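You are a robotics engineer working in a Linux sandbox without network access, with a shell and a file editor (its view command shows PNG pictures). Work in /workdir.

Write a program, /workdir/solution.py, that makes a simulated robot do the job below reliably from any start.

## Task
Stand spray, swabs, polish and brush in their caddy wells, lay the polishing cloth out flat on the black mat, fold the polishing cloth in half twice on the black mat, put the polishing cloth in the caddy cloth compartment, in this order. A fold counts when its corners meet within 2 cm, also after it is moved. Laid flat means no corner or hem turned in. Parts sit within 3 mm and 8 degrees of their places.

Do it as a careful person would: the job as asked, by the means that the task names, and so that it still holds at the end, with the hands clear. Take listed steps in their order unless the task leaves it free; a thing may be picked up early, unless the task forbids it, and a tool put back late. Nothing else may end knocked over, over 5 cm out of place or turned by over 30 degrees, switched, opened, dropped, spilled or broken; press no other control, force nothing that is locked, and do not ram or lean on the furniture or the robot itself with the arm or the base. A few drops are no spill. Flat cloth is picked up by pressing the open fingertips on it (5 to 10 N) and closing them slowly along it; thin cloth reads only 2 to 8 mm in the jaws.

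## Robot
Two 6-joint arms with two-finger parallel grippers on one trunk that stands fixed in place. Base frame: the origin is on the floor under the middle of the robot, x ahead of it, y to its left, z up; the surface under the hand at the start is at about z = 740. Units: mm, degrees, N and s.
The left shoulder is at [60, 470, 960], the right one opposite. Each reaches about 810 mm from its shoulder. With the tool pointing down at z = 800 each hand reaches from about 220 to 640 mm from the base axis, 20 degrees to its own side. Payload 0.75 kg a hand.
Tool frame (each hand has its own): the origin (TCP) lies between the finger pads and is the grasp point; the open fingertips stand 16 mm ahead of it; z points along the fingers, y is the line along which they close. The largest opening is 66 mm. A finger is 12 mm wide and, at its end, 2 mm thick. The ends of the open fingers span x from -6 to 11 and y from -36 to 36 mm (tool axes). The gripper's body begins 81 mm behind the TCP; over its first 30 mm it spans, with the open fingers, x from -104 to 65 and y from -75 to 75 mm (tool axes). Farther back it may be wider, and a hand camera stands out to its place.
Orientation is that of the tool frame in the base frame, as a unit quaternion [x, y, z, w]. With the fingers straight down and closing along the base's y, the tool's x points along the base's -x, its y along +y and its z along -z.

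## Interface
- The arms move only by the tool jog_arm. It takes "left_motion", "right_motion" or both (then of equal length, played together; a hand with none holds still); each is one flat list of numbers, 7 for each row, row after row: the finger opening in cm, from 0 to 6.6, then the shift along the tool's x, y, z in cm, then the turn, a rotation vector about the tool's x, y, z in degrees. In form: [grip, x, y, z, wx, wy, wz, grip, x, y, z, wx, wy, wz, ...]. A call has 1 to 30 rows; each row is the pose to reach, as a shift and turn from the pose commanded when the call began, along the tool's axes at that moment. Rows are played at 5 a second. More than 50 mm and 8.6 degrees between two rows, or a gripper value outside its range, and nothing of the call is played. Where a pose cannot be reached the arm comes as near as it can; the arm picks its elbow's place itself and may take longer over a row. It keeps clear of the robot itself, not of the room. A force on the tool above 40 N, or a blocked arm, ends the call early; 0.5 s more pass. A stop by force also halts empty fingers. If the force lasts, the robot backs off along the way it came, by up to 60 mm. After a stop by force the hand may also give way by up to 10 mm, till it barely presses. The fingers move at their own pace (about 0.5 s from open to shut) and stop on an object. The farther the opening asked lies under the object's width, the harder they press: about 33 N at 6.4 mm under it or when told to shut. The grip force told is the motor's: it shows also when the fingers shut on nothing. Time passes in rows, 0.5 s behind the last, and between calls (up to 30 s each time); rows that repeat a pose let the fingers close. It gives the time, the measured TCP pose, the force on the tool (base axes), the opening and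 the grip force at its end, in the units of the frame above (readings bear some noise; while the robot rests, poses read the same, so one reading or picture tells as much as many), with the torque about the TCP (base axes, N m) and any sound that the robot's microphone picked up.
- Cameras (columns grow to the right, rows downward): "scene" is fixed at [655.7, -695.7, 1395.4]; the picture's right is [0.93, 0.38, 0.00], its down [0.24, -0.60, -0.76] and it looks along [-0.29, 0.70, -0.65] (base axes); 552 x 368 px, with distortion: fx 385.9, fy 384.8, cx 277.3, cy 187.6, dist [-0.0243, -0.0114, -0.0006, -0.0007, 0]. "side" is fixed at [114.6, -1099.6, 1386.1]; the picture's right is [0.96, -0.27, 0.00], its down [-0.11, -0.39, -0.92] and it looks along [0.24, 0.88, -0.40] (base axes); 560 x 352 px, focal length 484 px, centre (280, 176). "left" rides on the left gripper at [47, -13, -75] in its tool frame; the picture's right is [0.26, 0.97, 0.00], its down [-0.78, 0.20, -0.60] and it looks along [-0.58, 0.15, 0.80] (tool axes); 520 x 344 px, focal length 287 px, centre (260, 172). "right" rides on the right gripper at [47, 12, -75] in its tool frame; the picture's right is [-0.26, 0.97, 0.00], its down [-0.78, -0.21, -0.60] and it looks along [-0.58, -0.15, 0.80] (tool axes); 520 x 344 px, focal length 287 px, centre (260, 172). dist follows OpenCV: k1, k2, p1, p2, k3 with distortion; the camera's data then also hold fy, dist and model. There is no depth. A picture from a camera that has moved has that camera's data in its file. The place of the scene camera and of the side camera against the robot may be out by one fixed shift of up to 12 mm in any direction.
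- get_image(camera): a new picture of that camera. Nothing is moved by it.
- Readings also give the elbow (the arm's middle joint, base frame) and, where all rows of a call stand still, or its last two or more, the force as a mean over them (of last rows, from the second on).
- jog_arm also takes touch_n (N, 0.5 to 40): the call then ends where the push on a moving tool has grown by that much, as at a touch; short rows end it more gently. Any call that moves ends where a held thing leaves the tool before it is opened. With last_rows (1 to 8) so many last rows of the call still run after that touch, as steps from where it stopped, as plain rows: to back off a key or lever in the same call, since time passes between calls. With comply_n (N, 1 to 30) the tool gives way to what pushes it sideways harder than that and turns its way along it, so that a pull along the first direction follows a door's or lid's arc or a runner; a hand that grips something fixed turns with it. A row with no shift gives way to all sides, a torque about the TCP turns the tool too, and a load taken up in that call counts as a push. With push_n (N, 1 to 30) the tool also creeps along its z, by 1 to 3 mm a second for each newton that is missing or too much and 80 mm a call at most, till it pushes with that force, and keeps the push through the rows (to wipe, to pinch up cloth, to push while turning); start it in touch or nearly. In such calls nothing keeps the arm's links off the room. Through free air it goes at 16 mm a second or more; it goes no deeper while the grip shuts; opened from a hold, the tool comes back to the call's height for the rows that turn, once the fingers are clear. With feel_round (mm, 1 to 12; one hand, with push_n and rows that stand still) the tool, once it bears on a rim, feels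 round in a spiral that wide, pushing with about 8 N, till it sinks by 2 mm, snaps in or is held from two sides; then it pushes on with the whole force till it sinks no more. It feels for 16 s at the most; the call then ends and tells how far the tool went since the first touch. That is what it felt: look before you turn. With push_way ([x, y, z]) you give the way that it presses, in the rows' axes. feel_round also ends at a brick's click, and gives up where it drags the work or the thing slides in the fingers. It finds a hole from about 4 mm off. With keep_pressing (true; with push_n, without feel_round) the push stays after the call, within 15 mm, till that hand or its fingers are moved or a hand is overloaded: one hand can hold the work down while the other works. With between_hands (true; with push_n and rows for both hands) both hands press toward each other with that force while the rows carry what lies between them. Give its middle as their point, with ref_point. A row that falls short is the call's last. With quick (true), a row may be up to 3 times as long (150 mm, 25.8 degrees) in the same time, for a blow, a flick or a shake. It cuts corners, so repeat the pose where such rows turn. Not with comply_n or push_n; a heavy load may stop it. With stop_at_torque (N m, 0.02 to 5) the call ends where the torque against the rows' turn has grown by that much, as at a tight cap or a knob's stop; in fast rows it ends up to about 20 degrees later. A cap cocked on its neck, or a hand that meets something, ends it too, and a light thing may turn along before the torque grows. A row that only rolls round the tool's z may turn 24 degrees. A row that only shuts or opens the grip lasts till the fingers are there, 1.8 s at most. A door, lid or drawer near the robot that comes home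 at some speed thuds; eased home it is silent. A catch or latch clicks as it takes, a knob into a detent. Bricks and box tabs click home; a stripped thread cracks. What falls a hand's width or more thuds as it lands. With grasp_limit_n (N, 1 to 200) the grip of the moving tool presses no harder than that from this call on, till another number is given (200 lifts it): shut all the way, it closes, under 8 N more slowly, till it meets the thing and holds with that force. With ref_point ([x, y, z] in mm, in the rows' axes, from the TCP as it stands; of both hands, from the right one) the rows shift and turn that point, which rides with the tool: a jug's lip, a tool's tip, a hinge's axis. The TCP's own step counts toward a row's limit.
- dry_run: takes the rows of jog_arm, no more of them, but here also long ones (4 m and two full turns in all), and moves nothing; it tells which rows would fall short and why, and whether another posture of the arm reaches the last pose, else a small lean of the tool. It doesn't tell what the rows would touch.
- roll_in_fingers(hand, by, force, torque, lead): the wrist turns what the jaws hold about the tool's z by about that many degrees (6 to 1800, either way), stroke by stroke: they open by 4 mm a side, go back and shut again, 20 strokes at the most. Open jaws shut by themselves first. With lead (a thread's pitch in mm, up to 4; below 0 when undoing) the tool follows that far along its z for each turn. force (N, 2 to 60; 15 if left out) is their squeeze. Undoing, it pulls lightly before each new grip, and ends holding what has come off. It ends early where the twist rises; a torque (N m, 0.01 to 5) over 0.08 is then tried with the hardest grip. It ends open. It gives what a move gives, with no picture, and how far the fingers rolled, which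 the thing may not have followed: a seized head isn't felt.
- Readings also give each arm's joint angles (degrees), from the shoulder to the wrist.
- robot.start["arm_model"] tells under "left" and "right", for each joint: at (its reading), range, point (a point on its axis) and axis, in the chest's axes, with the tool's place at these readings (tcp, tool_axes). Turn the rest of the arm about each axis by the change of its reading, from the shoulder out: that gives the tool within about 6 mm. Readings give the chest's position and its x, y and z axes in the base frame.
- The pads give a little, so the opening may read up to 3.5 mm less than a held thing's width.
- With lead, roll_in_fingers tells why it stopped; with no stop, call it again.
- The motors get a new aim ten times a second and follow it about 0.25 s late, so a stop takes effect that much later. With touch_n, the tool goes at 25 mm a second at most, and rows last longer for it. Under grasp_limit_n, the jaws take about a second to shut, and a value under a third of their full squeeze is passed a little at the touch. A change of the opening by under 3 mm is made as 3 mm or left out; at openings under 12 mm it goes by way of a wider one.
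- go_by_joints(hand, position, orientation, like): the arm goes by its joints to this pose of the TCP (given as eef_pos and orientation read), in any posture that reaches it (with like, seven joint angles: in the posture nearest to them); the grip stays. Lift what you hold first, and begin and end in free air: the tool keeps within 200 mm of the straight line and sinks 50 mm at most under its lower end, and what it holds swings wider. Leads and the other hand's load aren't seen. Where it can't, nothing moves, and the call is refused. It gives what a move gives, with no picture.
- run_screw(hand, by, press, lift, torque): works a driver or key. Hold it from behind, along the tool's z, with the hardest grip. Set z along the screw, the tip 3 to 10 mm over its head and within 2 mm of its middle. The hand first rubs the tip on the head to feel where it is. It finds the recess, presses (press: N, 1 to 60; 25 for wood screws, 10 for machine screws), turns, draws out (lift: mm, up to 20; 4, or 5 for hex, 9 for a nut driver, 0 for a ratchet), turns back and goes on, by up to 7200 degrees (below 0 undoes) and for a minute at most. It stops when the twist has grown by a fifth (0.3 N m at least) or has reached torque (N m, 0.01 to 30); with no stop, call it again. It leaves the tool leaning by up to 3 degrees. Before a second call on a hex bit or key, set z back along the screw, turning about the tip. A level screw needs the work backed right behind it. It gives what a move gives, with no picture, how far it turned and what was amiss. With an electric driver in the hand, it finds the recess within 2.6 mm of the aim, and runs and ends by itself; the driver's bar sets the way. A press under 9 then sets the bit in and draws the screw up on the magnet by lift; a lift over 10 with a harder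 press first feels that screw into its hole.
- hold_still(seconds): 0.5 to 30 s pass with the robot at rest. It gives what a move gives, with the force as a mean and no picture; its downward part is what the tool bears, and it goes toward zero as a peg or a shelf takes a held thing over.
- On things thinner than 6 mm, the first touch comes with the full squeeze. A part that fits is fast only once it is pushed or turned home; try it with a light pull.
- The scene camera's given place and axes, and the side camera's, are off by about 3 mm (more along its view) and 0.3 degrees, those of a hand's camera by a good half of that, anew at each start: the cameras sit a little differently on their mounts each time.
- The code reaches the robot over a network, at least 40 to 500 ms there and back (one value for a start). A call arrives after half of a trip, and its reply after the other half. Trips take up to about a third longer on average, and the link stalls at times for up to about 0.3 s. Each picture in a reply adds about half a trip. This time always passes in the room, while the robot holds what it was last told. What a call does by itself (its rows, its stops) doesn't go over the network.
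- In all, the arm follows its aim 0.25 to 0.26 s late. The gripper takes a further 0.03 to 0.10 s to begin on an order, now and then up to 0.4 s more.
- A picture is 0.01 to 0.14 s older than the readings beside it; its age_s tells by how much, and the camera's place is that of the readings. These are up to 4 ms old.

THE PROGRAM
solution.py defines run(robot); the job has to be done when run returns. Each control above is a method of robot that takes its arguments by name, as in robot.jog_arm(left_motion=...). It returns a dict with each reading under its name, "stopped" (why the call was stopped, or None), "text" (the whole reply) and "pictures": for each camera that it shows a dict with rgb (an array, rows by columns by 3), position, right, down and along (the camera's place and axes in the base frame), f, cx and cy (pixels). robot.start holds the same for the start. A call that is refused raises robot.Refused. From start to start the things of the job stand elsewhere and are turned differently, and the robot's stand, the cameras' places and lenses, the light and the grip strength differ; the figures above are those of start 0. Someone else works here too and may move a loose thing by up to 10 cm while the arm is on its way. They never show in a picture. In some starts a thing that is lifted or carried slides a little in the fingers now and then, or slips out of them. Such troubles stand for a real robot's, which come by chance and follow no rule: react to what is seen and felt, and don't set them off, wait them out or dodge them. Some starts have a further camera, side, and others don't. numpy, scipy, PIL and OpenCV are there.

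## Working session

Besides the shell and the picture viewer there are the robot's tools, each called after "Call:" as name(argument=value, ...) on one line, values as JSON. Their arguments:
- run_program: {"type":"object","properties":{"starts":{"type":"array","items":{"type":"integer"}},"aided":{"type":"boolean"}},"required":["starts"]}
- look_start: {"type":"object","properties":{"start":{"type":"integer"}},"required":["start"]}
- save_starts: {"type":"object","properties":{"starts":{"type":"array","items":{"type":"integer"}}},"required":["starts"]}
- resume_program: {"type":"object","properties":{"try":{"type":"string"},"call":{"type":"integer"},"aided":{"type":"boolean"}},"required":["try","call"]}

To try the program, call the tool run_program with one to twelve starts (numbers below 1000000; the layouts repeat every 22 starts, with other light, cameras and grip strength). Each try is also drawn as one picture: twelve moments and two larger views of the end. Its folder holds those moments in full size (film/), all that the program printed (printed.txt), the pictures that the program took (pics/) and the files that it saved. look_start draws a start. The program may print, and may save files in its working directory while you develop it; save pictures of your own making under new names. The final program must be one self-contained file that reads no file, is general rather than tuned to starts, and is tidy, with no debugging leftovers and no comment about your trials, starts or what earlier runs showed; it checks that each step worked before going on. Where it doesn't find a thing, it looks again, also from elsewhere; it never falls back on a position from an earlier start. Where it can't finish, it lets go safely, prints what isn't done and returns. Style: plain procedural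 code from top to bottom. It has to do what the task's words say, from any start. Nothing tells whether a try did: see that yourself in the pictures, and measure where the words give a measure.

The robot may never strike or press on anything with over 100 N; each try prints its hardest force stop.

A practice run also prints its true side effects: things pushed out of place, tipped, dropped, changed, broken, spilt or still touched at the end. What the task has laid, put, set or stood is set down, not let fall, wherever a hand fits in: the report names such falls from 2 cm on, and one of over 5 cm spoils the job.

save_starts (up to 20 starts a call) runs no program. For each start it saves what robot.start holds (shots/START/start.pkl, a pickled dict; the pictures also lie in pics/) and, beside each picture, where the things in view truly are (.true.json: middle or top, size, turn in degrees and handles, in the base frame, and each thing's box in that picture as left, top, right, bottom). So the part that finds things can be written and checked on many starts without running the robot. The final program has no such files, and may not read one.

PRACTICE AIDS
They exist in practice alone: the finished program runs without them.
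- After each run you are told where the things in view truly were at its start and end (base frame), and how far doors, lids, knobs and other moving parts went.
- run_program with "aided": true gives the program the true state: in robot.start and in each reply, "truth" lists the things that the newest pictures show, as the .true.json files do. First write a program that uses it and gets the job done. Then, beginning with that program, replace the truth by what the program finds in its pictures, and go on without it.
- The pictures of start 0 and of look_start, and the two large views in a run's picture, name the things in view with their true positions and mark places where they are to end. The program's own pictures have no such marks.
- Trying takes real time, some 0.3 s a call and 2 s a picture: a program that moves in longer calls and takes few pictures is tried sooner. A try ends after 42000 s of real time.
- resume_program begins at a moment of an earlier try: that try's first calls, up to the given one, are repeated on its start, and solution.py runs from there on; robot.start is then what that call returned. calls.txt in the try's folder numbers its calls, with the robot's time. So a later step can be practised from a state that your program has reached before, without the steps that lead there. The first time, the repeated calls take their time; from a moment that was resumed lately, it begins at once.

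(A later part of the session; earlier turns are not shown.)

```bash
cd /workdir && cat src/c_see.py src/c_hands.py
```

```text
# ---------------------------------------------------------------- seeing the cloth

SIDE = 298.0
CELL = 1.5


def cloth_colour(view):
    r, g, b = np.moveaxis(view.rgb / view.light[..., None], -1, 0)
    return ramp(b - r, 0.12, 0.42) * ramp(b - g, -0.05, 0.05) * ramp(g - r, 0.03, 0.13)


def cloth_layers(views, xy, z):
    """For each view, how cloth-coloured these points look; nan where it does not see them."""
    layers = []
    for view in views:
        pixels = project(view, at(xy, z))
        layers.append(np.where(sample(view.free, pixels) > 0.99, sample(cloth_colour(view), pixels), np.nan))
    return np.array(layers)


def map_cloth(views, z=TABLE + 2):
    """The anticlockwise outline, in steps of 1 mm, of what all views show as cloth at this height, or None."""
    grid = table_grid(frame("mat")[:2] + [20, 60], (380, 440), CELL)
    shown = (np.nan_to_num(np.fmin.reduce(cloth_layers(views, grid, z))) > 0.5).astype(np.uint8)
    for operation, size in ((cv2.MORPH_OPEN, 3), (cv2.MORPH_CLOSE, 5)):
        shown = cv2.morphologyEx(shown, operation, np.ones((size, size), np.uint8))
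    contours = cv2.findContours(shown, cv2.RETR_EXTERNAL, cv2.CHAIN_APPROX_NONE)[0]
    contour = max(contours, key=cv2.contourArea, default=None)
    if contour is None or cv2.contourArea(contour) * CELL ** 2 < 3000:
        return None
    edge = gaussian_filter1d(grid[contour[:, 0, 1], contour[:, 0, 0]], 1.2, axis=0, mode="wrap")
    if cv2.contourArea(edge.astype(np.float32), True) < 0:
        edge = edge[::-1]
    length = np.r_[0, np.cumsum(norm(np.diff(edge, axis=0)))]
    edge = np.stack([np.interp(np.arange(length[-1]), length, column) for column in edge.T], -1)
    inward = unit(np.roll(edge, -2, 0) - np.roll(edge, 2, 0))[:, ::-1] * [-1, 1]
    edge -= CELL / 2 * inward
    moments = cv2.moments(edge.astype(np.float32))
    unseen = np.isnan(cloth_layers(views, edge - 5 * inward, z)).all(0)
    return SimpleNamespace(views=views, edge=edge, inward=inward, unseen=edge[unseen], share=moments["m00"] / SIDE ** 2,
                           middle=np.array([moments["m10"], moments["m01"]]) / moments["m00"])


def see_cloth():
    """Maps the cloth with both hands' cameras, and looks again where its outline leaves their sight."""
    cloth = map_cloth([snap("scene")])
    guess, spread, views = cloth.middle if cloth else frame("mat")[:2], 70.0, []
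    for _ in range(3):
        for hand in HANDS:
            across = direction(heading(guess - SHOULDER[hand][:2]) + np.pi / 2)
            for shift in (-spread, spread):
                views.append(calibrate(snap_at(hand, at(guess + shift * across, TABLE), 400, row=0.05)))
            park(hand)
        cloth = map_cloth(views)
        if cloth and len(cloth.unseen) < 8:
            break
        guess, spread = (cloth.unseen.mean(0), spread) if cloth else (frame("mat")[:2], 2 * spread)
    return cloth


def sight_shift(view, cloth, point, radius):
    """How far the outline round a point lies from where it was mapped; None if it is no longer there."""
    near = norm(cloth.edge - point) < radius
    lines = cloth.edge[near, None] + cloth.inward[near, None] * np.arange(-11.75, 12, 0.5)[:, None]
    profiles = cloth_layers([view], lines, TABLE + 2)[0]
    seen = np.isfinite(profiles).all(1)
    found = seen & (profiles[:, :3].mean(1) < 0.3) & (profiles[:, -3:].mean(1) > 0.7)
    dbg("sight_shift", view.name, near.sum(), seen.sum(), found.sum())
    if found.sum() < 0.5 * seen.sum():
        return None
    normals, depths = cloth.inward[near][found], 12 - 0.5 * (profiles[found] > 0.5).sum(1)
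    return np.linalg.solve(normals.T @ normals + 8 * np.eye(2), normals.T @ depths)


def fit_line(points):
    """A point on the line through these points, and its direction from the first to the last."""
    middle = points.mean(0)
    along = np.linalg.svd(points - middle, full_matrices=False)[2][0]
    return middle, along * np.sign(along @ (points[-1] - points[0]))


def crossing(first, second):
    (a, u), (b, v) = first, second
    return a + u * np.linalg.lstsq(np.c_[u, -v], b - a, rcond=None)[0][0]


def fit_box(cloth, way):
    """The outline as a four-sided figure, seen along about the heading way.

    Gives the least rectangle's yaw, depth and width, the corners (near right, far right, far left, near left),
    and how far the outline falls short of the worst of them.
    """
    middle, _, angle = cv2.minAreaRect(cloth.edge.astype(np.float32))
    yaw = way + wrap(4 * (np.radians(angle) - way)) / 4
    local = to_frame(np.r_[middle, yaw], cloth.edge)
    half = np.abs(local).max(0)
    nearest = np.c_[half + local, half - local].argmin(1)
    lines = []
    for side in range(4):
        points = cloth.edge[nearest == side]
        kept = points if len(points) > 20 else cloth.edge
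        for _ in range(4):
            a, u = fit_line(kept)
            off = np.abs((kept - a) @ [u[1], -u[0]])
            kept = kept[off <= np.percentile(off, 88)]
        lines.append((a, u))
    corners = np.array([crossing(lines[side], lines[(side + 1) % 4]) for side in range(4)])
    return SimpleNamespace(yaw=yaw, depth=2 * half[0], width=2 * half[1], corners=corners,
                           dent=norm(cloth.edge[:, None] - corners).min(0).max())


def find_corners(cloth):
    """The points of the outline, each with how much it looks like one of the cloth's own corners lying flat."""
    edge, count = cloth.edge, len(cloth.edge)
    ahead, behind = unit(np.roll(edge, -18, 0) - edge), unit(edge - np.roll(edge, 18, 0))
    bend = np.arctan2(behind[:, 0] * ahead[:, 1] - behind[:, 1] * ahead[:, 0], (ahead * behind).sum(1))
    disc = table_grid((0, 0), (12, 12), 1.0).reshape(-1, 2)
    disc = disc[norm(disc) < 12]
    corners = []
    for i in np.flatnonzero((bend > 0.45) & (bend == maximum_filter1d(bend, 31, mode="wrap"))):
        lines = [fit_line(edge[(i + sign * np.arange(5, 26)) % count]) for sign in (1, -1)]
        point = crossing(*lines) if norm(crossing(*lines) - edge[i]) < 10 else edge[i]
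        angle, bisector = np.arccos(np.clip(lines[0][1] @ lines[1][1], -1, 1)), unit(lines[0][1] + lines[1][1])
        inside = unit(disc) @ bisector > np.cos(angle / 2)
        wrong = np.abs(cloth_layers(cloth.views, point + disc, TABLE + 2) - inside).mean(1)
        wrong = wrong[np.isfinite(wrong)].mean() if np.isfinite(wrong).any() else 0.2
        quality = 1 / (1 + ((angle - np.pi / 2) / 0.35) ** 2) / (1 + (wrong / 0.1) ** 3)
        corners.append(SimpleNamespace(index=i, point=point, bisector=heading(bisector), quality=quality))
    return corners


# ---------------------------------------------------------------- handling cloth
# A grip is the place of the fingertips on the table with the tool's yaw and lean: (xy, yaw, lean).

# balls that enclose a hand: middle in the tool's frame, and radius
HAND_BALLS = np.array([(-80, 0, -112, 30), (0, -40, -95, 34), (0, 40, -95, 34), (45, 0, -85, 20),
                       (0, 0, -150, 45), (0, 0, -200, 45), (0, 0, -40, 26)], float)
PLATFORM_FRONT, PLATFORM_TOP = 173.0, 848.0
PRESS_DRIFT = 3.5
SIGN = {"left": 1, "right": -1}


def hand_gap(first, second):
    """The free room between two hands at these poses."""
    a, b = (p + HAND_BALLS[:, :3] @ axes.T for p, axes in (first, second))
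    return (norm(a[:, None] - b) - HAND_BALLS[:, 3] - HAND_BALLS[:, 3:]).min()


def tip_pose(grip, height=0.0):
    """The tool pose whose lowest fingertip edge is this high over the grip's place."""
    xy, yaw, lean = grip
    axes = tool_axes(yaw, lean)
    return at(xy, TABLE + height) - TIP * axes[:, 2] - np.interp(lean, [-0.15, 0.15], [-6, 9]) * axes[:, 0], axes


def clear_of_room(p, axes):
    """The hand keeps off the robot's platform, and its body stays higher than the caddy."""
    x, _, z = (p + HAND_BALLS[:-1, :3] @ axes.T - HAND_BALLS[:-1, 3:]).T
    return ((x > PLATFORM_FRONT) | (z > PLATFORM_TOP)).all() and z.min() > CADDY_TOP + 12


def grip_options(hand, xy, yaws, turn=0.0, end=None):
    """The grips at a place that the hand reaches and can then turn on its way to end, each with a cost."""
    outward = heading(xy - SHOULDER[hand][:2])
    later = outward if end is None else heading(end - SHOULDER[hand][:2])
    options = []
    for yaw in outward + wrap(np.asarray(yaws) - outward):
        twist = max(abs(yaw - outward), abs(yaw + turn - later))
        for lean in np.radians(np.arange(-28, 41, 4)) if twist < 2.4 else []:
            poses = [tip_pose((xy, yaw, lean), height) for height in (0, 50)]
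            if all(reachable(hand, *goal) for goal in poses) and clear_of_room(*poses[0]):
                options.append((abs(lean) + lean ** 2 + 0.05 * twist ** 2, (xy, yaw, lean)))
    return sorted(options, key=lambda option: option[0])


def best_grips(options):
    """The cheapest grips of one or two hands that leave room between them, or None."""
    best = (np.inf, None)
    for choice in product(*options.values()):
        cost, grips = sum(cost for cost, _ in choice), [grip for _, grip in choice]
        if cost < best[0] and (len(grips) == 1 or hand_gap(*map(tip_pose, grips)) > 17):
            best = (cost, dict(zip(options, grips)))
    return best[1]


def tipped(axes, way, angle):
    """Tips the fingers towards the heading way."""
    return rot(angle * np.array([np.sin(way), -np.cos(way), 0])) @ axes


def air_pose(hand, grip, height, way=None, roll=0.0):
    """Holds the fingertips over a grip's place, tipped towards way by roll and as much more as reach demands."""
    p, axes = tip_pose(grip, height)
    tip, outward = p + TIP * axes[:, 2], heading(p - SHOULDER[hand])
    way = outward if way is None else way
    tips = [tipped(tipped(axes, way, min(angle, 0.55)), outward, max(angle - 0.55, 0))
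            for angle in sorted(np.arange(0, 1.5, 0.04), key=lambda angle: abs(angle - roll))]
    axes = next((axes for axes in tips if reachable(hand, tip - TIP * axes[:, 2], axes)), tips[0])
    return tip - TIP * axes[:, 2], axes


def shifted(grips, shift):
    return {hand: (xy + shift, yaw, lean) for hand, (xy, yaw, lean) in grips.items()}


def between(first, last, share):
    """Grips part of the way from first to last; the line between two hands turns rather than shortens."""
    middles = [np.mean([grip[0] for grip in grips.values()], 0) for grips in (first, last)]
    grips = {}
    for hand in first:
        a, b = first[hand][0] - middles[0], last[hand][0] - middles[1]
        arm = direction(heading(a) + share * wrap(heading(b) - heading(a))) * (norm(a) + share * (norm(b) - norm(a)))
        grips[hand] = (middles[0] + share * (middles[1] - middles[0]) + arm,
                       *(u + share * (v - u) for u, v in zip(first[hand][1:], last[hand][1:])))
    return grips


def lower(goals, step=7.0):
    """Takes the hands straight down to their (position, axes) while working off the sideways error."""
    drop = max(pose(hand)[0][2] - goal[0][2] for hand, goal in goals.items())
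    for rise in np.linspace(drop, 0, int(max(drop, 0) / step) + 2)[1:]:
        for hand in goals:
            rebase(hand, 0.7, 0.4)
        move({hand: [(p + rise * UP, axes)] for hand, (p, axes) in goals.items()}, 5 * step + 10)


def press(hand, force):
    """Presses the fingertips down; they stay pressed until the hand is moved."""
    play({hand: [(*aim(hand), S.opening[hand])] * 10}, push_n=force,
         push_way=[float(v) for v in -S.command[hand][1][2]])


def work_fingers(hands, opening, force, anchor=np.zeros(3)):
    """Slowly takes the pressing fingertips to an opening; the finger on the side of anchor stays where it is."""
    for _ in range(3):
        count = int(max(abs(grip_width(hand) - opening) for hand in hands) / 4.5) + 2
        rows = {hand: [(aim(hand)[0] + anchor * (grip_width(hand) - width) / 2, aim(hand)[1], width)
                       for width in [*np.linspace(grip_width(hand), opening, count)[1:], opening]] for hand in hands}
        if not play(rows, **({"push_n": force} if force else {})):
            break


def hover(cloth, grips, opening, radius):
    """Brings the fingertips over their places, after a look at the outline within a radius of each.

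    Returns the poses just above the cloth, or None if it is no longer there.
    """
    move({hand: [air_pose(hand, grip, 170), air_pose(hand, grip, 115)] for hand, grip in grips.items()},
         openings={hand: opening for hand in grips})
    shifts = {hand: sight_shift(look(hand), cloth, grip[0], radius) for hand, grip in grips.items()}
    dbg("shifts", shifts)
    if any(shift is None for shift in shifts.values()):
        return None
    goals = {hand: tip_pose((xy + shifts[hand] - PRESS_DRIFT * unit(xy - SHOULDER[hand][:2]), yaw, lean), 6)
             for hand, (xy, yaw, lean) in grips.items()}
    move({hand: [(p + 35 * UP, axes)] for hand, (p, axes) in goals.items()})
    return goals


def touch_down(goals, force):
    lower(goals)
    for hand in goals if force else []:
        press(hand, force)
    dbg("pressed", {hand: (pose(hand)[0] - goals[hand][0], snap(hand) and "") for hand in goals})


def rise(goals, height, speed=40.0):
    """Lifts pressing hands off the table, to this height above their (position, axes)."""
    move({hand: [(aim(hand)[0] + height * UP, aim(hand)[1])] for hand in goals}, speed)
    for hand in goals:
        rebase(hand, 0.8, 0.3)
    move({hand: [(p + height * UP, axes)] for hand, (p, axes) in goals.items()}, speed)


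def pinch(cloth, grips, opening, radius, force=7.0, thickest=5.0, anchor=np.zeros(3)):
    """Presses the open fingertips on the cloth and closes them along it; tells whether every hand holds it."""
    goals = hover(cloth, grips, opening, radius)
    if not goals:
        return False
    touch_down(goals, force)
    work_fingers(grips, 0.0, force, anchor)
    goals = {hand: (p + anchor * opening / 2, axes) for hand, (p, axes) in goals.items()}
    if max(map(grip_width, grips)) > thickest:
        dbg("thick", [grip_width(hand) for hand in grips])
        play({hand: [(*aim(hand), 0.0)] * 10 for hand in grips})
    dbg("shut", [grip_width(hand) for hand in grips])
    if not all(0.7 < grip_width(hand) < thickest for hand in grips):
        work_fingers(grips, opening + 4, force)
    rise(goals, 28)
    dbg("pinched", [grip_width(hand) for hand in grips])
    return all(0.7 < grip_width(hand) < thickest for hand in grips)


def carry(stations, way, speed):
    """Takes the holding hands through stations of (grips, height, roll towards the heading way)."""
    move({hand: [air_pose(hand, grips[hand], height, way, roll) for grips, height, roll in stations]
          for hand in stations[0][0]}, speed)
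    for hand in stations[0][0]:
        rebase(hand, 0.5, 0.3)


def drag_lay(grips, ends, way, path, roll=0.35):
    """Lifts pinched cloth till it hangs, and lays it out behind the hands as they come back against the heading way.

    The path holds their distances from the ends, and their heights.
    """
    reach, top = path[0]
    above = shifted(ends, min(reach, 210) * direction(way))
    carry([(grips, top / 2, 0), (grips, top, 0)], way, 90)
    dbg("lifted", [grip_width(hand) for hand in grips], mism())
    carry([(between(grips, above, share), top, 0) for share in (0.25, 0.5, 0.75, 1)], way, 90)
    for index, (distance, height) in enumerate(path):
        carry([(shifted(ends, distance * direction(way)), height, roll * index / (len(path) - 1))], way, 80)
        if index == 0:
            S.reading = S.robot.hold_still(seconds=1)
        dbg("hang" if index == 0 else "lay", [grip_width(hand) for hand in grips], mism())


def let_go(ends, way, height=7.0, roll=0.35):
    """Lowers the pinched cloth, opens the fingers and draws them back."""
    goals = {hand: air_pose(hand, grip, height, way, roll) for hand, grip in ends.items()}
    lower(goals)
    work_fingers(ends, 24.0, 0)
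    move({hand: [(p - 30 * axes[:, 2] + 15 * UP, axes)] for hand, (p, axes) in goals.items()}, 60)


def smooth_out(ends, opening, height=5.0):
    """Sets the pinching fingertips down and spreads the cloth between them."""
    goals = {hand: tip_pose(grip, height) for hand, grip in ends.items()}
    lower(goals)
    work_fingers(ends, 16.0, 0)
    for hand in ends:
        press(hand, 6.0)
    work_fingers(ends, opening, 6.0)
    rise(goals, 50, 80)
```

```bash
cd /workdir && cat src/d_cloth.py dev/e11.py dev/tail.py dev/build.sh; ls runs/020_start0; ls runs/020_start17; du -sh runs; ls pics | head; ls shots/0 shots/0/pics
```

```text
# ---------------------------------------------------------------- spreading the cloth

# distance from the end and height of the hands while they lay down what hangs from them
SPREAD_PATH = ((340, 300), (200, 145), (80, 35), (0, 25))
FOLD_PATH = ((195, 160), (60, 25), (0, 18))
STOW_PATH = ((152, 205), (146, 142), (42, 45), (0, 34))
HEM = 7.0
ASKEW = 0.52


def on_mat(x, y):
    """The place x behind the nearest line of the mat on which the hands work, and y left of its middle."""
    return from_frame(frame("mat"), (max(20 - MAT_HALF[0], 242 - frame("mat")[0]) + x, y))


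def lies_on_mat(cloth):
    return (np.abs(to_frame(frame("mat"), cloth.edge)) < MAT_HALF + 4).all()


def corner_place(corner, sign):
    """Where to pinch beside a corner whose hem to the other hand leaves clockwise (1) or anticlockwise (-1).

    Also gives that hem's heading, and the yaws that close along the other hem.
    """
    held, other = corner.bisector - sign * np.pi / 4, corner.bisector + sign * np.pi / 4
    return corner.point + V["inset"] * direction(other) + V["across"] * direction(held), held, [held, held + np.pi]


def pull(cloth, corner, sign):
    """Draws a corner to the near left (1) or near right (-1) of the mat; tells whether a hand could reach it."""
    xy, held, yaws = corner_place(corner, sign)
    way = frame("mat")[2]
    turn = 0.7 * wrap(way - sign * 0.9 - corner.bisector)
    for hand in ("right", "left"):
        end = on_mat(65, sign * 120)
        end = end - unit(end - SHOULDER[hand][:2]) * max(norm(end - SHOULDER[hand][:2]) - 565, 0)
        grips = best_grips({hand: grip_options(hand, xy, yaws, turn, end)})
        if grips and norm(end - xy) > 45:
            if pinch(cloth, grips, V["open"], 45, thickest=9):
                ends = {hand: (end, grips[hand][1] + turn, 0.0)}
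                carry([(between(grips, ends, share), 25, 0) for share in (0.3, 0.6, 1)], None, 100)
                smooth_out(ends, 56.0)
            return True
    return False


def spread(cloth, first, second):
    """Lifts the cloth by two corners and lays it out on the mat; tells whether the hands could reach them."""
    way = frame("mat")[2]
    span = SIDE / 2 - V["across"] - 2
    places = [corner_place(first, 1), corner_place(second, -1)]
    places = dict(zip(HANDS, sorted(places, key=lambda place: -place[0][1])))
    turns = {hand: wrap(way - SIGN[hand] * np.pi / 2 - places[hand][1]) for hand in HANDS}
    ends = {hand: on_mat(V["end"], 15 + SIGN[hand] * span) for hand in HANDS}
    grips = best_grips({hand: grip_options(hand, places[hand][0], places[hand][2], turns[hand], ends[hand])
                        for hand in HANDS})
    if grips and pinch(cloth, grips, V["open"], 45, thickest=9):
        ends = {hand: (ends[hand], grips[hand][1] + turns[hand], 0.0) for hand in HANDS}
        drag_lay(grips, ends, way, SPREAD_PATH, 0.0 if V["press"] else 0.35)
        smooth_out(ends, V["press"]) if V["press"] else let_go(ends, way)
    return bool(grips)


def draw_flat(cloth, box):
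    """Draws the cloth away by its far corners, which unrolls the near hem; tells whether there was room for it."""
    _, right, left, _ = box.corners
    along = unit(left - right)
    away = np.array([along[1], -along[0]])
    depth, side = to_frame(np.r_[(left + right) / 2, heading(away)], cloth.edge).T
    near = (depth < -SIDE / 2) & (cloth.inward @ away > 0.6)
    distance = np.clip(2 * (SIDE + depth[near].max()) + 20, 40, 110) if near.any() else 110
    x, y = to_frame(frame("mat"), (left + right) / 2)
    x = min(x + distance, MAT_HALF[0] - 70)
    distance = x - to_frame(frame("mat"), (left + right) / 2)[0]
    y += np.clip(15 - y, -distance / 3, distance / 3)
    yaw = heading(away) + np.clip(wrap(frame("mat")[2] - heading(away)), -distance / 600, distance / 600)
    goal, now = np.r_[from_frame(frame("mat"), (x, y)), yaw], np.r_[(left + right) / 2, heading(away)]
    grips, shifts = {}, {}
    for hand, back in product(HANDS, range(110, 10, -8)):
        place = np.array([-back, SIGN[hand] * (norm(left - right) / 2 - 14)])
        start, end = from_frame(now, place), from_frame(goal, place + [0, SIGN[hand] * (SIDE - norm(left - right)) / 2])
        options = grip_options(hand, end, [heading(end - SHOULDER[hand][:2])])
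        if options and options[0][1][2] < 0.65 and reachable(hand, *tip_pose((start, *options[0][1][1:]))):
            grips[hand], shifts[hand] = (start, *options[0][1][1:]), end - start
    dbg("draw_flat", distance, {hand: (to_frame(now, grips[hand][0]), shifts[hand]) for hand in grips})
    if distance < 25 or len(grips) < 2:
        return False
    goals = hover(cloth, grips, 0.0, 60)
    if goals:
        touch_down(goals, 4.0)
        move({hand: [(aim(hand)[0] + at(shifts[hand], 0), aim(hand)[1])] for hand in HANDS}, 30)
        rise({hand: (p + at(shifts[hand], 0), axes) for hand, (p, axes) in goals.items()}, 28, 20)
    return True


def open_up(cloth, history, dice):
    """Takes one step towards a flat cloth; returns its name."""
    box = fit_box(cloth, frame("mat")[2])
    far_side_whole = norm(box.corners[1] - box.corners[2]) > SIDE - 22 and \
        norm(cloth.edge[:, None] - box.corners[1:3]).min(0).max() < 12
    if cloth.share > 0.72 and far_side_whole and history[-2:] != ["draw"] * 2 and draw_flat(cloth, box):
        return "draw"
    corners = find_corners(cloth)
    pairs = []
    for a, b in permutations(corners, 2):
        arc, chord = (b.index - a.index) % len(cloth.edge), norm(a.point - b.point)
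        hem = np.exp(-((arc - SIDE + 8) / 45) ** 2) * ramp(chord, 170, 230)
        if chord > 130 and arc < len(cloth.edge) / 2:
            pairs.append((a.quality * b.quality * (0.1 + hem) * dice.uniform(0.7, 1) * (1 if a.point[1] > b.point[1] else 0.3), a, b))
    pairs.sort(key=lambda pair: -pair[0])
    dbg("corners", [(c.point, round(c.quality, 2)) for c in corners if c.quality > 0.1], "pairs", [round(pair[0], 2) for pair in pairs[:3]])
    may_pull = history[-2:] != ["pull"] * 2
    if pairs and pairs[0][0] > 0.3:
        _, a, b = pairs[0]
        if spread(cloth, a, b):
            return "spread"
        if may_pull and (pull(cloth, a, 1) or pull(cloth, b, -1)):
            return "pull"
    corners.sort(key=lambda corner: -corner.quality * dice.uniform(0.7, 1) * (1.05 - ramp(corner.point[0] - cloth.middle[0], -40, 30)))
    if may_pull and any(pull(cloth, c, 1 if c.point[1] > cloth.middle[1] - 60 else -1) for c in corners[:3]):
        return "pull"
    if any(spread(cloth, a, b) for _, a, b in pairs):
        return "spread"
    if any(pull(cloth, corner, sign) for corner in corners for sign in (1, -1)):
        return "pull"
    raise Unfinished("the cloth lies out of reach")


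def iron(cloth, box):
    """Presses on two opposite corners and draws them apart, which takes out the creases between them."""
    _, far_right, _, near_left = box.corners
    out = unit(near_left - far_right)
    places = {"left": near_left - 12 * out, "right": far_right + 12 * out}
    grips = best_grips({hand: grip_options(hand, xy, [heading(xy - SHOULDER[hand][:2])]) for hand, xy in places.items()})
    goals = grips and hover(cloth, grips, 0.0, 60)
    if goals:
        touch_down(goals, V["iron"])
        shifts = {hand: SIGN[hand] * V["iron_by"] * at(out, 0) for hand in HANDS}
        move({hand: [(aim(hand)[0] + shifts[hand], aim(hand)[1])] for hand in HANDS}, 12)
        S.reading = S.robot.hold_still(seconds=2)
        dbg("ironed", {hand: pose(hand)[0] - goals[hand][0] for hand in HANDS}, mism())
        rise({hand: (p + shifts[hand], axes) for hand, (p, axes) in goals.items()}, 28, 20)
    return bool(grips)


# ---------------------------------------------------------------- folding and stowing the cloth

def line_grips(line, insets, end, across_end):
    """Grips at the ends of a fold's line (left end first), and the same grips with the line's middle at end."""
    across = heading(line[0] - line[1])
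    turn = wrap(across_end - across)
    places = {hand: xy - SIGN[hand] * inset * direction(across) for hand, xy, inset in zip(HANDS, line, insets)}
    span = norm(places["left"] - places["right"])
    ends = {hand: end + SIGN[hand] * span / 2 * direction(across_end) for hand in HANDS}
    grips = best_grips({hand: grip_options(hand, places[hand], [across, across + np.pi], turn, ends[hand])
                        for hand in HANDS})
    return grips, grips and {hand: (ends[hand], grips[hand][1] + turn, grips[hand][2]) for hand in HANDS}


def fold_first(cloth, box):
    """The spine is laid askew, so that both hands reach the ends of the next fold's line."""
    near_right, far_right, far_left, near_left = box.corners
    way = frame("mat")[2] - ASKEW
    end = on_mat(146, np.clip(-60 - frame("mat")[1], -18, 18)) - SIDE / 4 * direction(way)
    grips, ends = line_grips([(near_left + far_left) / 2, (near_right + far_right) / 2], (HEM, HEM), end, way + np.pi / 2)
    if grips and pinch(cloth, grips, 30.0, 170):
        S.single = grip_width("right")
        drag_lay(grips, ends, way, FOLD_PATH)
        let_go(ends, way)
    return bool(grips)


def fold_second(cloth, box):
    near_right, far_right, far_left, near_left = box.corners
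    way = frame("mat")[2] + np.pi + ASKEW
    end = on_mat(185, np.clip(-15 - frame("mat")[1], -60, 100))
    lift, force, opening, inset = V["two"]
    grips, ends = line_grips([(near_left + near_right) / 2, (far_left + far_right) / 2], (HEM, inset), end, way - np.pi / 2)
    goals = grips and hover(cloth, grips, 38.0, 170)
    if not goals:
        return bool(grips)
    left, right = ({hand: goals[hand]} for hand in HANDS)
    if lift is not None:
        touch_down(left, 6.0)
        work_fingers(left, 0.0, 6.0)
        if lift:
            rise(left, lift)
        dbg("ridge", grip_width("left"), snap("right") and "", mism())
    for attempt in range(4):
        hands = goals if lift is None and attempt == 0 else right
        set_grip("right", opening, 2)
        touch_down(hands, force)
        work_fingers(hands, 0.0, force)
        if grip_width("right") > 5.5:
            dbg("thick", grip_width("right"))
            set_grip("right", 0.0, 10)
        dbg("TRY", attempt, S.single, [grip_width(hand) for hand in HANDS], snap("right") and "", mism())
        if S.single + 0.85 < grip_width("right") < 6 or attempt == 3:
            break
        work_fingers(right, opening + 4, force)
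        rise(right, 20)
        if attempt == 1:
            rise(left, (lift or 0) + 25)
        force, opening = [(3.0, 42.0), (5.0, 46.0), (10.0, 34.0)][attempt]
    rise(goals, 28)
    dbg("pinched", [grip_width(hand) for hand in HANDS])
    drag_lay(grips, ends, way, V["path2"], 0.0)
    let_go(ends, way, roll=0.0)
    return True


def trail(points, towards):
    """The headings that a cloth takes up while it is drawn along these points."""
    headings = [towards]
    for step in np.diff(points, axis=0):
        headings.append(headings[-1] + norm(step) / 140 * np.sin(heading(step) - headings[-1]))
    return np.array(headings)


def stow(cloth, box):
    """Takes the folded cloth by its closed corner and draws it over the wall into the compartment."""
    closed, _, loose, _ = box.corners
    towards, final = heading(closed - loose), frame("caddy")[2] + np.pi / 4
    mode, inner, force, height = V["stow"]
    opening, inward = inner + 10, -direction(towards)
    xy = closed + (inner - opening / 2) * inward
    start = closed + inner * inward
    end = from_frame(frame("caddy"), COMPARTMENT + 76 - 0.5 * inner)
    routes = []
    for x, y in product(range(-110, -20, 10), range(-140, -20, 20)):
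        via = from_frame(frame("caddy"), (x, y))
        points = np.r_[np.linspace(start, via, 9), np.linspace(via, end, 9)[1:]]
        headings = trail(points, towards)
        routes.append((300 * abs(headings[-1] - final) + norm(via - start) + norm(end - via), points, headings))
    _, points, headings = min(routes, key=lambda route: route[0])
    dbg("route", to_frame(frame("caddy"), points[[0, 8, 16]]).ravel(), np.degrees(headings[[0, 8, 16]] - final))
    grips = best_grips({"left": grip_options("left", xy, [towards - np.pi / 2], final - towards, end)})
    if grips and pinch(cloth, grips, opening, 100, force, 9, at(inward, 0)):
        _, yaw, lean = grips["left"]
        ends = {"left": (end, yaw + final - towards, 0.0)}
        if mode == "hang":
            drag_lay(grips, ends, final + np.pi, ((205, 260), (190, 195), (50, 55), (0, 40)), 0.0)
            carry([(ends, 40, 0.4)], final, 60)
        else:
            stations = [({"left": (point, yaw + now - towards, lean * max(1 - k / 6, 0))}, height, 0.4 * ramp(k, 8, 13))
                        for k, (point, now) in enumerate(zip(points, headings))]
            for k in range(0, 17, 4):
                carry(stations[k:k + 4], final, 60)
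                dbg("lay", grip_width("left"), mism())
        let_go(ends, final, 16, 0.4)
    return bool(grips)


def fold_and_stow_cloth():
    """Looks at the cloth, takes the step that its shape calls for, and looks again."""
    folds, history, dice = None, [], np.random.default_rng(0)
    for _ in range(V["steps"]):
        park(*HANDS)
        cloth = see_cloth()
        if not cloth:
            raise Unfinished("the cloth was not found")
        box = fit_box(cloth, frame("mat")[2] + (0 if not folds or cloth.share > 0.8 else -ASKEW if cloth.share > 0.4 else np.pi + ASKEW))
        dbg("SEE", history[-1:], cloth.share, box.depth, box.width, box.dent, np.degrees(box.yaw), to_frame(frame("mat"), cloth.middle), tcloth(), mism()); checkpoint(str(len(history)), history=history, folds=folds)
        flat = cloth.share > 0.95 and box.dent < 9 and lies_on_mat(cloth)
        if history[-1:] == ["stow"]:
            return
        if flat and V["iron"] and "iron" not in history[-1:] and iron(cloth, box):
            step = "iron"
        elif flat and fold_first(cloth, box):
            folds, step = 1, "fold1"
        elif folds and 0.44 < cloth.share < 0.58 and box.depth < 175 and 280 < box.width < 330 and fold_second(cloth, box):
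            folds, step = 2, "fold2"
        elif folds == 2 and cloth.share < 0.33 and stow(cloth, box):
            step = "stow"
        elif folds:
            return
        else:
            folds, step = None, open_up(cloth, history, dice)
        history.append(step)
    raise Unfinished("the cloth is not folded and stowed")


import os
START=int(os.getcwd().split('start')[-1].split('_')[0]) if 'start' in os.getcwd() else 0
def mism():
    snap('scene'); t=truth('polishing')
    if not t: return ''
    c=np.array(t['own_corners']); d=lambda i,j:int(norm(c[i]-c[j]))
    return 'D',d(0,3),d(1,2),d(0,1),d(3,2),d(0,2),d(1,3)
STARTS=[0,1,5,3,2,9,11,12,16,17,19,20]
V={}
def variant(k):
    V.update(inset=22,across=7,open=30,press=56,end=25,steps=11)
    V.update(iron=[4,8,4,0][k%4],iron_by=[15,25,30,0][k%4],two=[(None,5,38,12),(0,4,38,12),(25,3,44,12),(None,10,42,12),(50,3,48,12),(0,7,42,12)][k//2],
      path2=[((195,160),(60,25),(0,18)),((205,160),(140,125),(30,25),(0,18))][k%2],
      stow=[('drag',25,4,38),('drag',38,4,45),('hang',25,4,0),('drag',25,0,38)][(k+k//4)%4]); dbg('variant',{k:V[k] for k in ('iron','iron_by','two','stow')})
def run(robot):
    begin(robot); variant(STARTS.index(START))
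    park(*HANDS); find_mat(); find_caddy()
    for n in BOTTLES: stand_bottle(n)
    fold_and_stow_cloth()

# ================= development harness
import pickle as _pickle, traceback as _tb, time as _time
np.set_printoptions(precision=1, suppress=True, linewidth=220)
_LOG = []; _OUT = []
def dbg(*a):
    s = f"[{len(_LOG)} t{S.reading['time_s']:.0f}] " + " ".join(f"{x:.2f}" if isinstance(x, (float, np.floating)) else str(x) for x in a)
    _OUT.append(s)
    if getattr(S, 'echo', False): print(s)
def truth(name):
    for t in getattr(S, 'truth', []):
        if t['name'].startswith(name): return t
def tcloth():
    t = truth('polishing')
    return (np.array(t['own_corners']).astype(int).tolist(), t['lies_open'], t['top_z']) if t else None
TRUE = {'spray': 'spray', 'swabs': 'swab', 'polish': 'polish b', 'brush': 'lens'}
def checkpoint(name, **extra):
    dbg('CHECKPOINT', name); _pickle.dump(({k: v for k, v in vars(S).items() if k not in ('robot', 'views')}, extra), open(f'cp_{name}.pkl', 'wb'))
def restore(robot, path):
    st, extra = _pickle.load(open('/workdir/runs/' + path, 'rb')); vars(S).update(st); S.robot = robot; return extra
class _Proxy:
    def __init__(self, robot):
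        self._r = robot; self.start = robot.start; self.Refused = robot.Refused
        S.truth = robot.start.get('truth', [])
    def __getattr__(self, name):
        def call(**kw):
            r = getattr(self._r, name)(**kw)
            if 'truth' in r: S.truth = r['truth']
            slim = dict(r); slim['pictures'] = {k: {a: b for a, b in p.items() if a != 'rgb'} for k, p in r.get('pictures', {}).items()}
            if name != 'dry_run':
                _LOG.append((name, kw, slim))
                extra = [l for l in r.get('text', '').split('\n') if l and not l.startswith(('left_', 'right_', 'chest', 'time_s', 'taken', 'stops so far', 'stopped in', 'left joints', 'right joints'))]
                if extra or r.get('stopped'): dbg('   REPLY', r.get('stopped'), extra)
            return r
        return call
_run = run
def run(robot):
    t0 = _time.time()
    try: _run(_Proxy(robot))
    except Exception:
        _OUT.append(_tb.format_exc()); print(_tb.format_exc()[-60:])
    finally:
        _OUT.append(f'real {_time.time() - t0:.0f}')
        _pickle.dump((robot.start, _LOG, {k: v for k, v in vars(S).items() if k not in ('robot', 'views')}), open('log.pkl', 'wb')); open('dbg.txt', 'w').write('\n'.join(_OUT) + '\n')
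#!/bin/bash
# usage: build.sh files...   (dev build with harness)
cd /workdir; cat "$@" dev/tail.py > solution.py; python3 -m py_compile solution.py && date
calls.txt
cp_0.pkl
cp_1.pkl
cp_10.pkl
cp_2.pkl
cp_3.pkl
cp_4.pkl
cp_5.pkl
cp_6.pkl
cp_7.pkl
cp_8.pkl
cp_9.pkl
dbg.txt
film.png
log.pkl
printed.txt
solution.py
calls.txt
cp_0.pkl
cp_1.pkl
cp_2.pkl
cp_3.pkl
cp_4.pkl
cp_5.pkl
cp_6.pkl
cp_7.pkl
dbg.txt
film.png
log.pkl
printed.txt
solution.py
573M	runs
shots/0:
pics
start.pkl

shots/0/pics:
000_left.json
000_left.png
000_left.true.json
000_right.json
000_right.png
000_right.true.json
000_scene.json
000_scene.png
000_scene.true.json
000_side.json
000_side.png
000_side.true.json
```

```bash
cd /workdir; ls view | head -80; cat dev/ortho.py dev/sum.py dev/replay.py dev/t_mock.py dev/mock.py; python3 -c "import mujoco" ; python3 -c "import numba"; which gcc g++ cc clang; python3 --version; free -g
```

```text
a.png
b.png
corners.pkl
left0.png
left1.png
list.txt
m.png
m2.png
mock.txt
right0.png
right1.png
scene0.png
scene1.png
side0.png
side1.png
"""ortho.py out cols 'runglob' marker[,marker] k half scale: top-down enhanced picture from the k-th hand picture(s) after a dbg marker"""
import sys,glob,re,cv2,numpy as np
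sys.path.insert(0,'/workdir/dev'); from replay import *
G={'dbg':lambda *a:0}; exec(open('/workdir/src/a_core.py').read()+open('/workdir/src/c_see.py').read(),G)
out,cols,pat,markers,ks,half,scale=sys.argv[1:8]; half=float(half); scale=float(scale); tiles=[]
for d in [d for p in pat.split(',') for d in sorted(glob.glob(p),key=lambda d:int(d.split('start')[-1].split('_')[0]))]:
    text=open(d+'/dbg.txt').read(); V=None
    for marker in markers.split(','):
      for m in re.finditer(r'\[(\d+) t\d+\] '+marker,text):
        if V is None: V=list(views_of(d,G,('left','right')))
        vs=[v for v in V if (v[0]>int(m[1]))!=('-' in ks)]; vs=[vs[int(k)] for k in ks.split(',') if int(k)<len(vs)]
        if not vs: continue
        t=next((v[3]['polishing cloth'] for v in vs if 'polishing cloth' in v[3]),None)
        c=np.array(t['centre'][:2]) if t else G['frame']('mat')[:2]
        grid=G['table_grid'](c,(half,half),1/scale)[::-1,::-1]; acc=0; ws=0
        for _,v,_,_ in vs:
            px=G['project'](v,G['at'](grid,742)); w=G['sample'](cv2.distanceTransform(np.pad(v.free,1).astype(np.uint8),cv2.DIST_L2,3)[1:-1,1:-1],px).clip(0,40)**2
            im=np.stack([G['sample'](v.rgb[...,k],px) for k in (2,1,0)],-1); m_=(G['sample'](G['cloth_colour'](v),px)>0.5)&(w>0)
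            if m_.sum()>100:
                L=im.mean(2); bg=cv2.GaussianBlur(L*m_,(0,0),25*scale)/(cv2.GaussianBlur(m_*1.0,(0,0),25*scale)+1e-6); e=np.clip(170+(L/(bg+1)-1)*600,40,255); im=np.where(m_[...,None],np.stack([e,e*0.9,e*0.7],-1),im*0.6)
            acc=acc+im*w[...,None]; ws=ws+w
        im=np.ascontiguousarray((acc/(ws[...,None]+1e-6)).astype(np.uint8))
        if t:
            for i,p in enumerate(t['own_corners']):
                q=(int((c[1]+half-p[1])*scale),int((c[0]+half-p[0])*scale)); cv2.circle(im,q,2,(0,0,255),-1); cv2.putText(im,str(i),q,0,0.45,(0,0,255),1)
        cv2.putText(im,f"{d.split('start')[-1]} {marker[-10:]} {m[1]} {t and t['lies_open']}",(4,14),0,0.5,(0,255,255),1); tiles.append(im)
cols=int(cols); tiles+=[tiles[0]*0]*(-len(tiles)%cols)
cv2.imwrite(out,np.vstack([np.hstack(tiles[i:i+cols]) for i in range(0,len(tiles),cols)]))
"""sum.py rundirs: one line per cloth step"""
import sys,re
for d in sys.argv[1:]:
    L=open(d+'/dbg.txt').read().split('\n'); out=''
    v=[l[l.index('{'):].replace("'",'').replace(': ','=').replace(', ',',') for l in L if 'variant' in l]
    out=f"== {d[5:]} {v[0] if v else ''} {L[-2]}"; on=False
    for l in L:
        l=re.sub(r'np\.float64\(([-\d.]+)\)',r'\1',l); l=re.sub(r"\('D', ([^)]*)\)",lambda m:'D'+m[1].replace(' ',''),l)
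        if ' SEE ' in l:
            on=True
            m=re.match(r"\[(\d+) t(\d+)\] SEE \[(.*?)\] (\S+) (\S+) (\S+) (\S+) (\S+) (\[.*?\]) (.*) D(.*)",l)
            if m:
                g=m.groups(); t=re.search(r'\]\], ([\d.]+), ([\d.]+)',g[9])
                out+=f"\n {g[0]} {g[2][1:-1]:6} s{g[3]} {float(g[4]):.0f}x{float(g[5]):.0f} d{float(g[6]):.0f} top{float(t[2])-740:.0f} D{g[10]} |"
            else: out+='\n ?'+l[:100]
        elif on and '] ' in l:
            w=l[l.index(']')+2:].strip()
            if w.startswith('REPLY'):
                w='LOST'+re.search(r'\((\w)',w)[1] if 'held thing left' in w else 'OOR' if 'out of reach' in w else w[6:50]
                if not out.endswith(w+';'): out+=' '+w+';'
            elif w.split()[0] in ('shut','thick','TRY','ridge','pinched')+tuple(__import__('os').environ.get('X','').split()) or (w.startswith('shifts') and 'None' in w):
                out+=' '+w.replace(', ',',').replace('  ',' ')[:70]+';'
    print(out)
"""exec-able helpers: load a run's log and replay a program against it"""
import pickle,glob,cv2,numpy as np,sys
class EndOfLog(BaseException): pass
def load(d):
    start,log,state=pickle.load(open(d+'/log.pkl','rb'))
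    files=[f for f in sorted(glob.glob(d+'/pics/*.png'),key=lambda f:int(f.split('/')[-1].split('_')[0])) if not f.split('/')[-1].startswith('000')]
    n=sum(len(r['pictures']) for _,_,r in log); files=files[len(files)-n:]; k=0
    for name,kw,r in log:
        for c,p in r['pictures'].items():
            assert files[k].endswith(c+'.png'),(files[k],c); p['file']=files[k]; k+=1
    return start,log,state
def rgb(p):
    if 'rgb' not in p: p=dict(p,rgb=cv2.imread(p['file'])[...,::-1].copy())
    return p
class Replay:
    class Refused(Exception): pass
    def __init__(s,d,stop=None): s.start,s.log,s.state=load(d); s.i=0; s.stop=stop or len(s.log)
    def __getattr__(s,name):
        def call(**kw):
            if s.i>=s.stop: raise EndOfLog
            n,k,r=s.log[s.i]
            if n!=name or k.get('camera')!=kw.get('camera'): print('diverged at',s.i,n,name); raise EndOfLog
            s.i+=1; return dict(r,pictures={c:rgb(p) for c,p in r['pictures'].items()})
        return call
def views_of(d,G,names=None,final=True):
    """yields (call number, view, reading, truth) using the run's final calibration"""
    start,log,state=load(d); S=G['S']; G['begin'](G['SimpleNamespace'](start=start))
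    S.caddy_known=True
    for k in ('x','covariance','calibrated','balance'):
        if k in state: setattr(S,k,state[k])
    for i,(n,kw,r) in enumerate(log):
        if 'left_eef_pos' in r: S.reading=r
        for c,p in r['pictures'].items():
            if names is None or c in names: yield i+1,G['make_view'](c,rgb(p)),S.reading,{t['name']:t for t in r.get('truth',[])}
"""offline check of the cloth stage: perfect arms, drawn pictures, scripted cloth"""
exec(open('dev/mock.py').read())
import cv2,time,traceback
OUT={}
for s,n,lo,edge,*_ in pickle.load(open('view/corners.pkl','rb')): OUT.setdefault(int(s),[]).append(edge)
CAM={'left':([47,-13,-75],[0.26,0.97,0],[-0.78,0.2,-0.6],[-0.58,0.15,0.8]),'right':([47,12,-75],[-0.26,0.97,0],[-0.78,-0.21,-0.6],[-0.58,-0.15,0.8])}
for st in [int(a) for a in sys.argv[1:]] or [0,2,3,5,9,11,12,16,17,19,20]:
    os.getcwd=lambda:f'start{st}'
    G={}; exec(compile(open('/workdir/solution.py').read(),'sol','exec'),G); m,T=setup(G,st); S=G['S']; print('==',st); t0=time.time()
    W={'poly':OUT.get(st,OUT[0])[0]}
    def fm(): t=T['black mat']; S.x[30:33]=[*t['top'][:2],np.radians(t['yaw']+90)]; S.x[33:36]=[*G['from_frame'](S.x[30:33],(0,345)),S.x[32]]
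    def get_image(camera):
        pic=dict(m.start['pictures'][camera])
        if camera in CAM:
            p,a=m.P[camera]; pic.update(position=p+a@CAM[camera][0],**{k:a@v for k,v in zip(('right','down','along'),CAM[camera][1:])})
        v=G['make_view'](camera,pic); im=np.full(pic['rgb'].shape,70,np.uint8); poly=W['poly']
        poly=np.concatenate([np.linspace(a,b,8) for a,b in zip(poly,np.roll(poly,-1,0))])
        cv2.fillPoly(im,[np.int32(G['project'](v,G['at'](poly,742)).clip(-5000,5000)*16)],(110,180,240),shift=4); pic['rgb']=im
        return {'pictures':{camera:pic}}
    m.get_image=get_image
    def rect(xy,yaw,d,w): return G['from_frame'](np.r_[xy,yaw],[(0,-w/2),(d,-w/2),(d,w/2),(0,w/2)])
    def hook(name,after):
        f=G[name]
        def g(*a,**k):
            r=f(*a,**k); after(r,*a); return r
        G[name]=g
    def laid(r,grips,ends,way,path,*a):
        mid=np.mean([e[0] for e in ends.values()],0); L=path[0][0]
        print('   laid',L,{h:(np.round(g[0]),np.round(np.degrees(g[1:]))) for h,g in grips.items()})
        W['poly']=rect(mid-6*G['direction'](way),way,*((272,296) if L>300 else (149,149) if len(ends)==1 or np.linalg.norm(ends['left'][0]-ends['right'][0])<200 else (149,297)))
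    hook('drag_lay',laid)
    hook('stow',lambda r,*a:print('   stow',r,[o for o in G['_OUT'] if 'route' in o][-1][8:]))
    hook('pull',lambda r,*a:r and (print('   pull'),W.update(poly=OUT.get(st,OUT[0])[1])))
    hook('draw_flat',lambda r,*a:r and (print('   draw',G['_OUT'][-4][-150:] if 0 else [o for o in G['_OUT'] if 'draw_flat' in o][-1].replace('array','')[10:]),W.update(poly=rect(G['on_mat'](25,15),S.x[32],297,297))))
    G.update(calibrate=lambda v:v,find_mat=fm,tcloth=lambda:0,mism=lambda:0,find_caddy=lambda:0,stand_bottle=lambda n:0,checkpoint=lambda *a,**k:0)
    m.r['text']=''
    try: G['_run'](m)
    except Exception as e: print('  EXC',repr(e),[f.lineno for f in traceback.extract_tb(e.__traceback__)])
    print('   t',int(m.r['time_s']),'calls',m.n,'cpu',int(time.time()-t0)); open('view/mock.txt','w').write('\n'.join(G['_OUT']))
if os.environ.get('SHOW'):
    W['poly']=rect(G['on_mat'](25,15),S.x[32],297,297); cl=G['see_cloth'](); print(cl.share,len(cl.unseen),len(cl.views))
    cv2.imwrite('view/a.png',np.hstack([(v.rgb*(0.5+0.5*v.free[...,None]))[::2,::2,::-1] for v in cl.views[:4]]))
"""offline kinematic check of solution.py: perfect arms, scripted vision"""
import pickle,json,sys,os,numpy as np
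def setup(G,st):
    start=pickle.load(open(f'/workdir/shots/{st%22}/start.pkl','rb')); R=G['Rotation']
    T={}
    for c in ('scene','left','right'):
        t=json.load(open(f'/workdir/shots/{st%22}/pics/000_{c}.true.json'))
        for a in (t if isinstance(t,list) else t['things']): T[a['name']]=a
    class M:
        Refused=Exception
        def __init__(s):
            s.start=start; s.r=dict(start,stopped=None,pictures={}); s.P={h:(np.array(start[h+'_eef_pos']),R.from_quat(start[h+'_orientation']).as_matrix()) for h in G['HANDS']}; s.n=0; s.q={}; s.seen=set()
        def jog_arm(s,**kw):
            s.n+=1; rows={h:np.reshape(kw[h+'_motion'],(-1,7)) for h in s.P if h+'_motion' in kw}; P0=dict(s.P); warn=set()
            for i in range(len(next(iter(rows.values())))):
                for h in rows:
                    r=rows[h][i]; p,a=P0[h]; p,a=p+a@r[1:4]*10,a@G['rot'](np.radians(r[4:]))
                    if np.linalg.norm(p-s.P[h][0])>50 or np.linalg.norm(G['rotvec'](a@s.P[h][1].T))>0.15: warn.add('step '+h)
                    s.P[h]=(p,a); q=np.degrees(G['inverse'](h,p,a)); d=np.linalg.norm(p-200*a[:,2]-G['SHOULDER'][h])
                    if (p-200*a[:,2])[0]<218 and abs((p-200*a[:,2])[1])<300: warn.add('trunk '+h)
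                    if d>600 or q[1]>69 or not 4<q[4]<125 or abs(q[5])>172 or (h in s.q and np.abs(q-s.q[h]).max()>40): warn.add(f'{h} d{d//20*20} q{(q//20*20).astype(int)}')
                    s.q[h]=q; qq=q*[-1,1,1,-1,1,-1] if h=='left' else q
                    s.r.update({h+'_eef_pos':list(p),h+'_orientation':list(R.from_matrix(a).as_quat()),h+'_joint angles':[qq[0],qq[1],0,*qq[2:]],h+'_grip_width':max(r[0]*10,2.0)})
                if G['hand_gap'](*s.P.values())<10: warn.add('hands close %d'%(G['hand_gap'](*s.P.values())//5*5))
            s.r['time_s']+=0.2*(i+1)+0.5
            if warn and not warn<=s.seen: s.seen|=warn; print('  call',s.n,sorted(warn)[:3],[f.lineno for f in __import__('traceback').extract_stack()[:-1] if f.filename=='sol'])
            return dict(s.r)
        def hold_still(s,**kw): return dict(s.r)
    return M(),T
Python 3.13.15
               total        used        free      shared  buff/cache   available
Mem:               3           0           3           0           0           3
Swap:              0           0           0Traceback (most recent call last):
  File "<string>", line 1, in <module>
    import numba
ModuleNotFoundError: No module named 'numba'
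which: no gcc in (/usr/local/sbin:/usr/local/bin:/usr/sbin:/usr/bin:/sbin:/bin)
which: no g++ in (/usr/local/sbin:/usr/local/bin:/usr/sbin:/usr/bin:/sbin:/bin)
which: no cc in (/usr/local/sbin:/usr/local/bin:/usr/sbin:/usr/bin:/sbin:/bin)
which: no clang in (/usr/local/sbin:/usr/local/bin:/usr/sbin:/usr/bin:/sbin:/bin)
```

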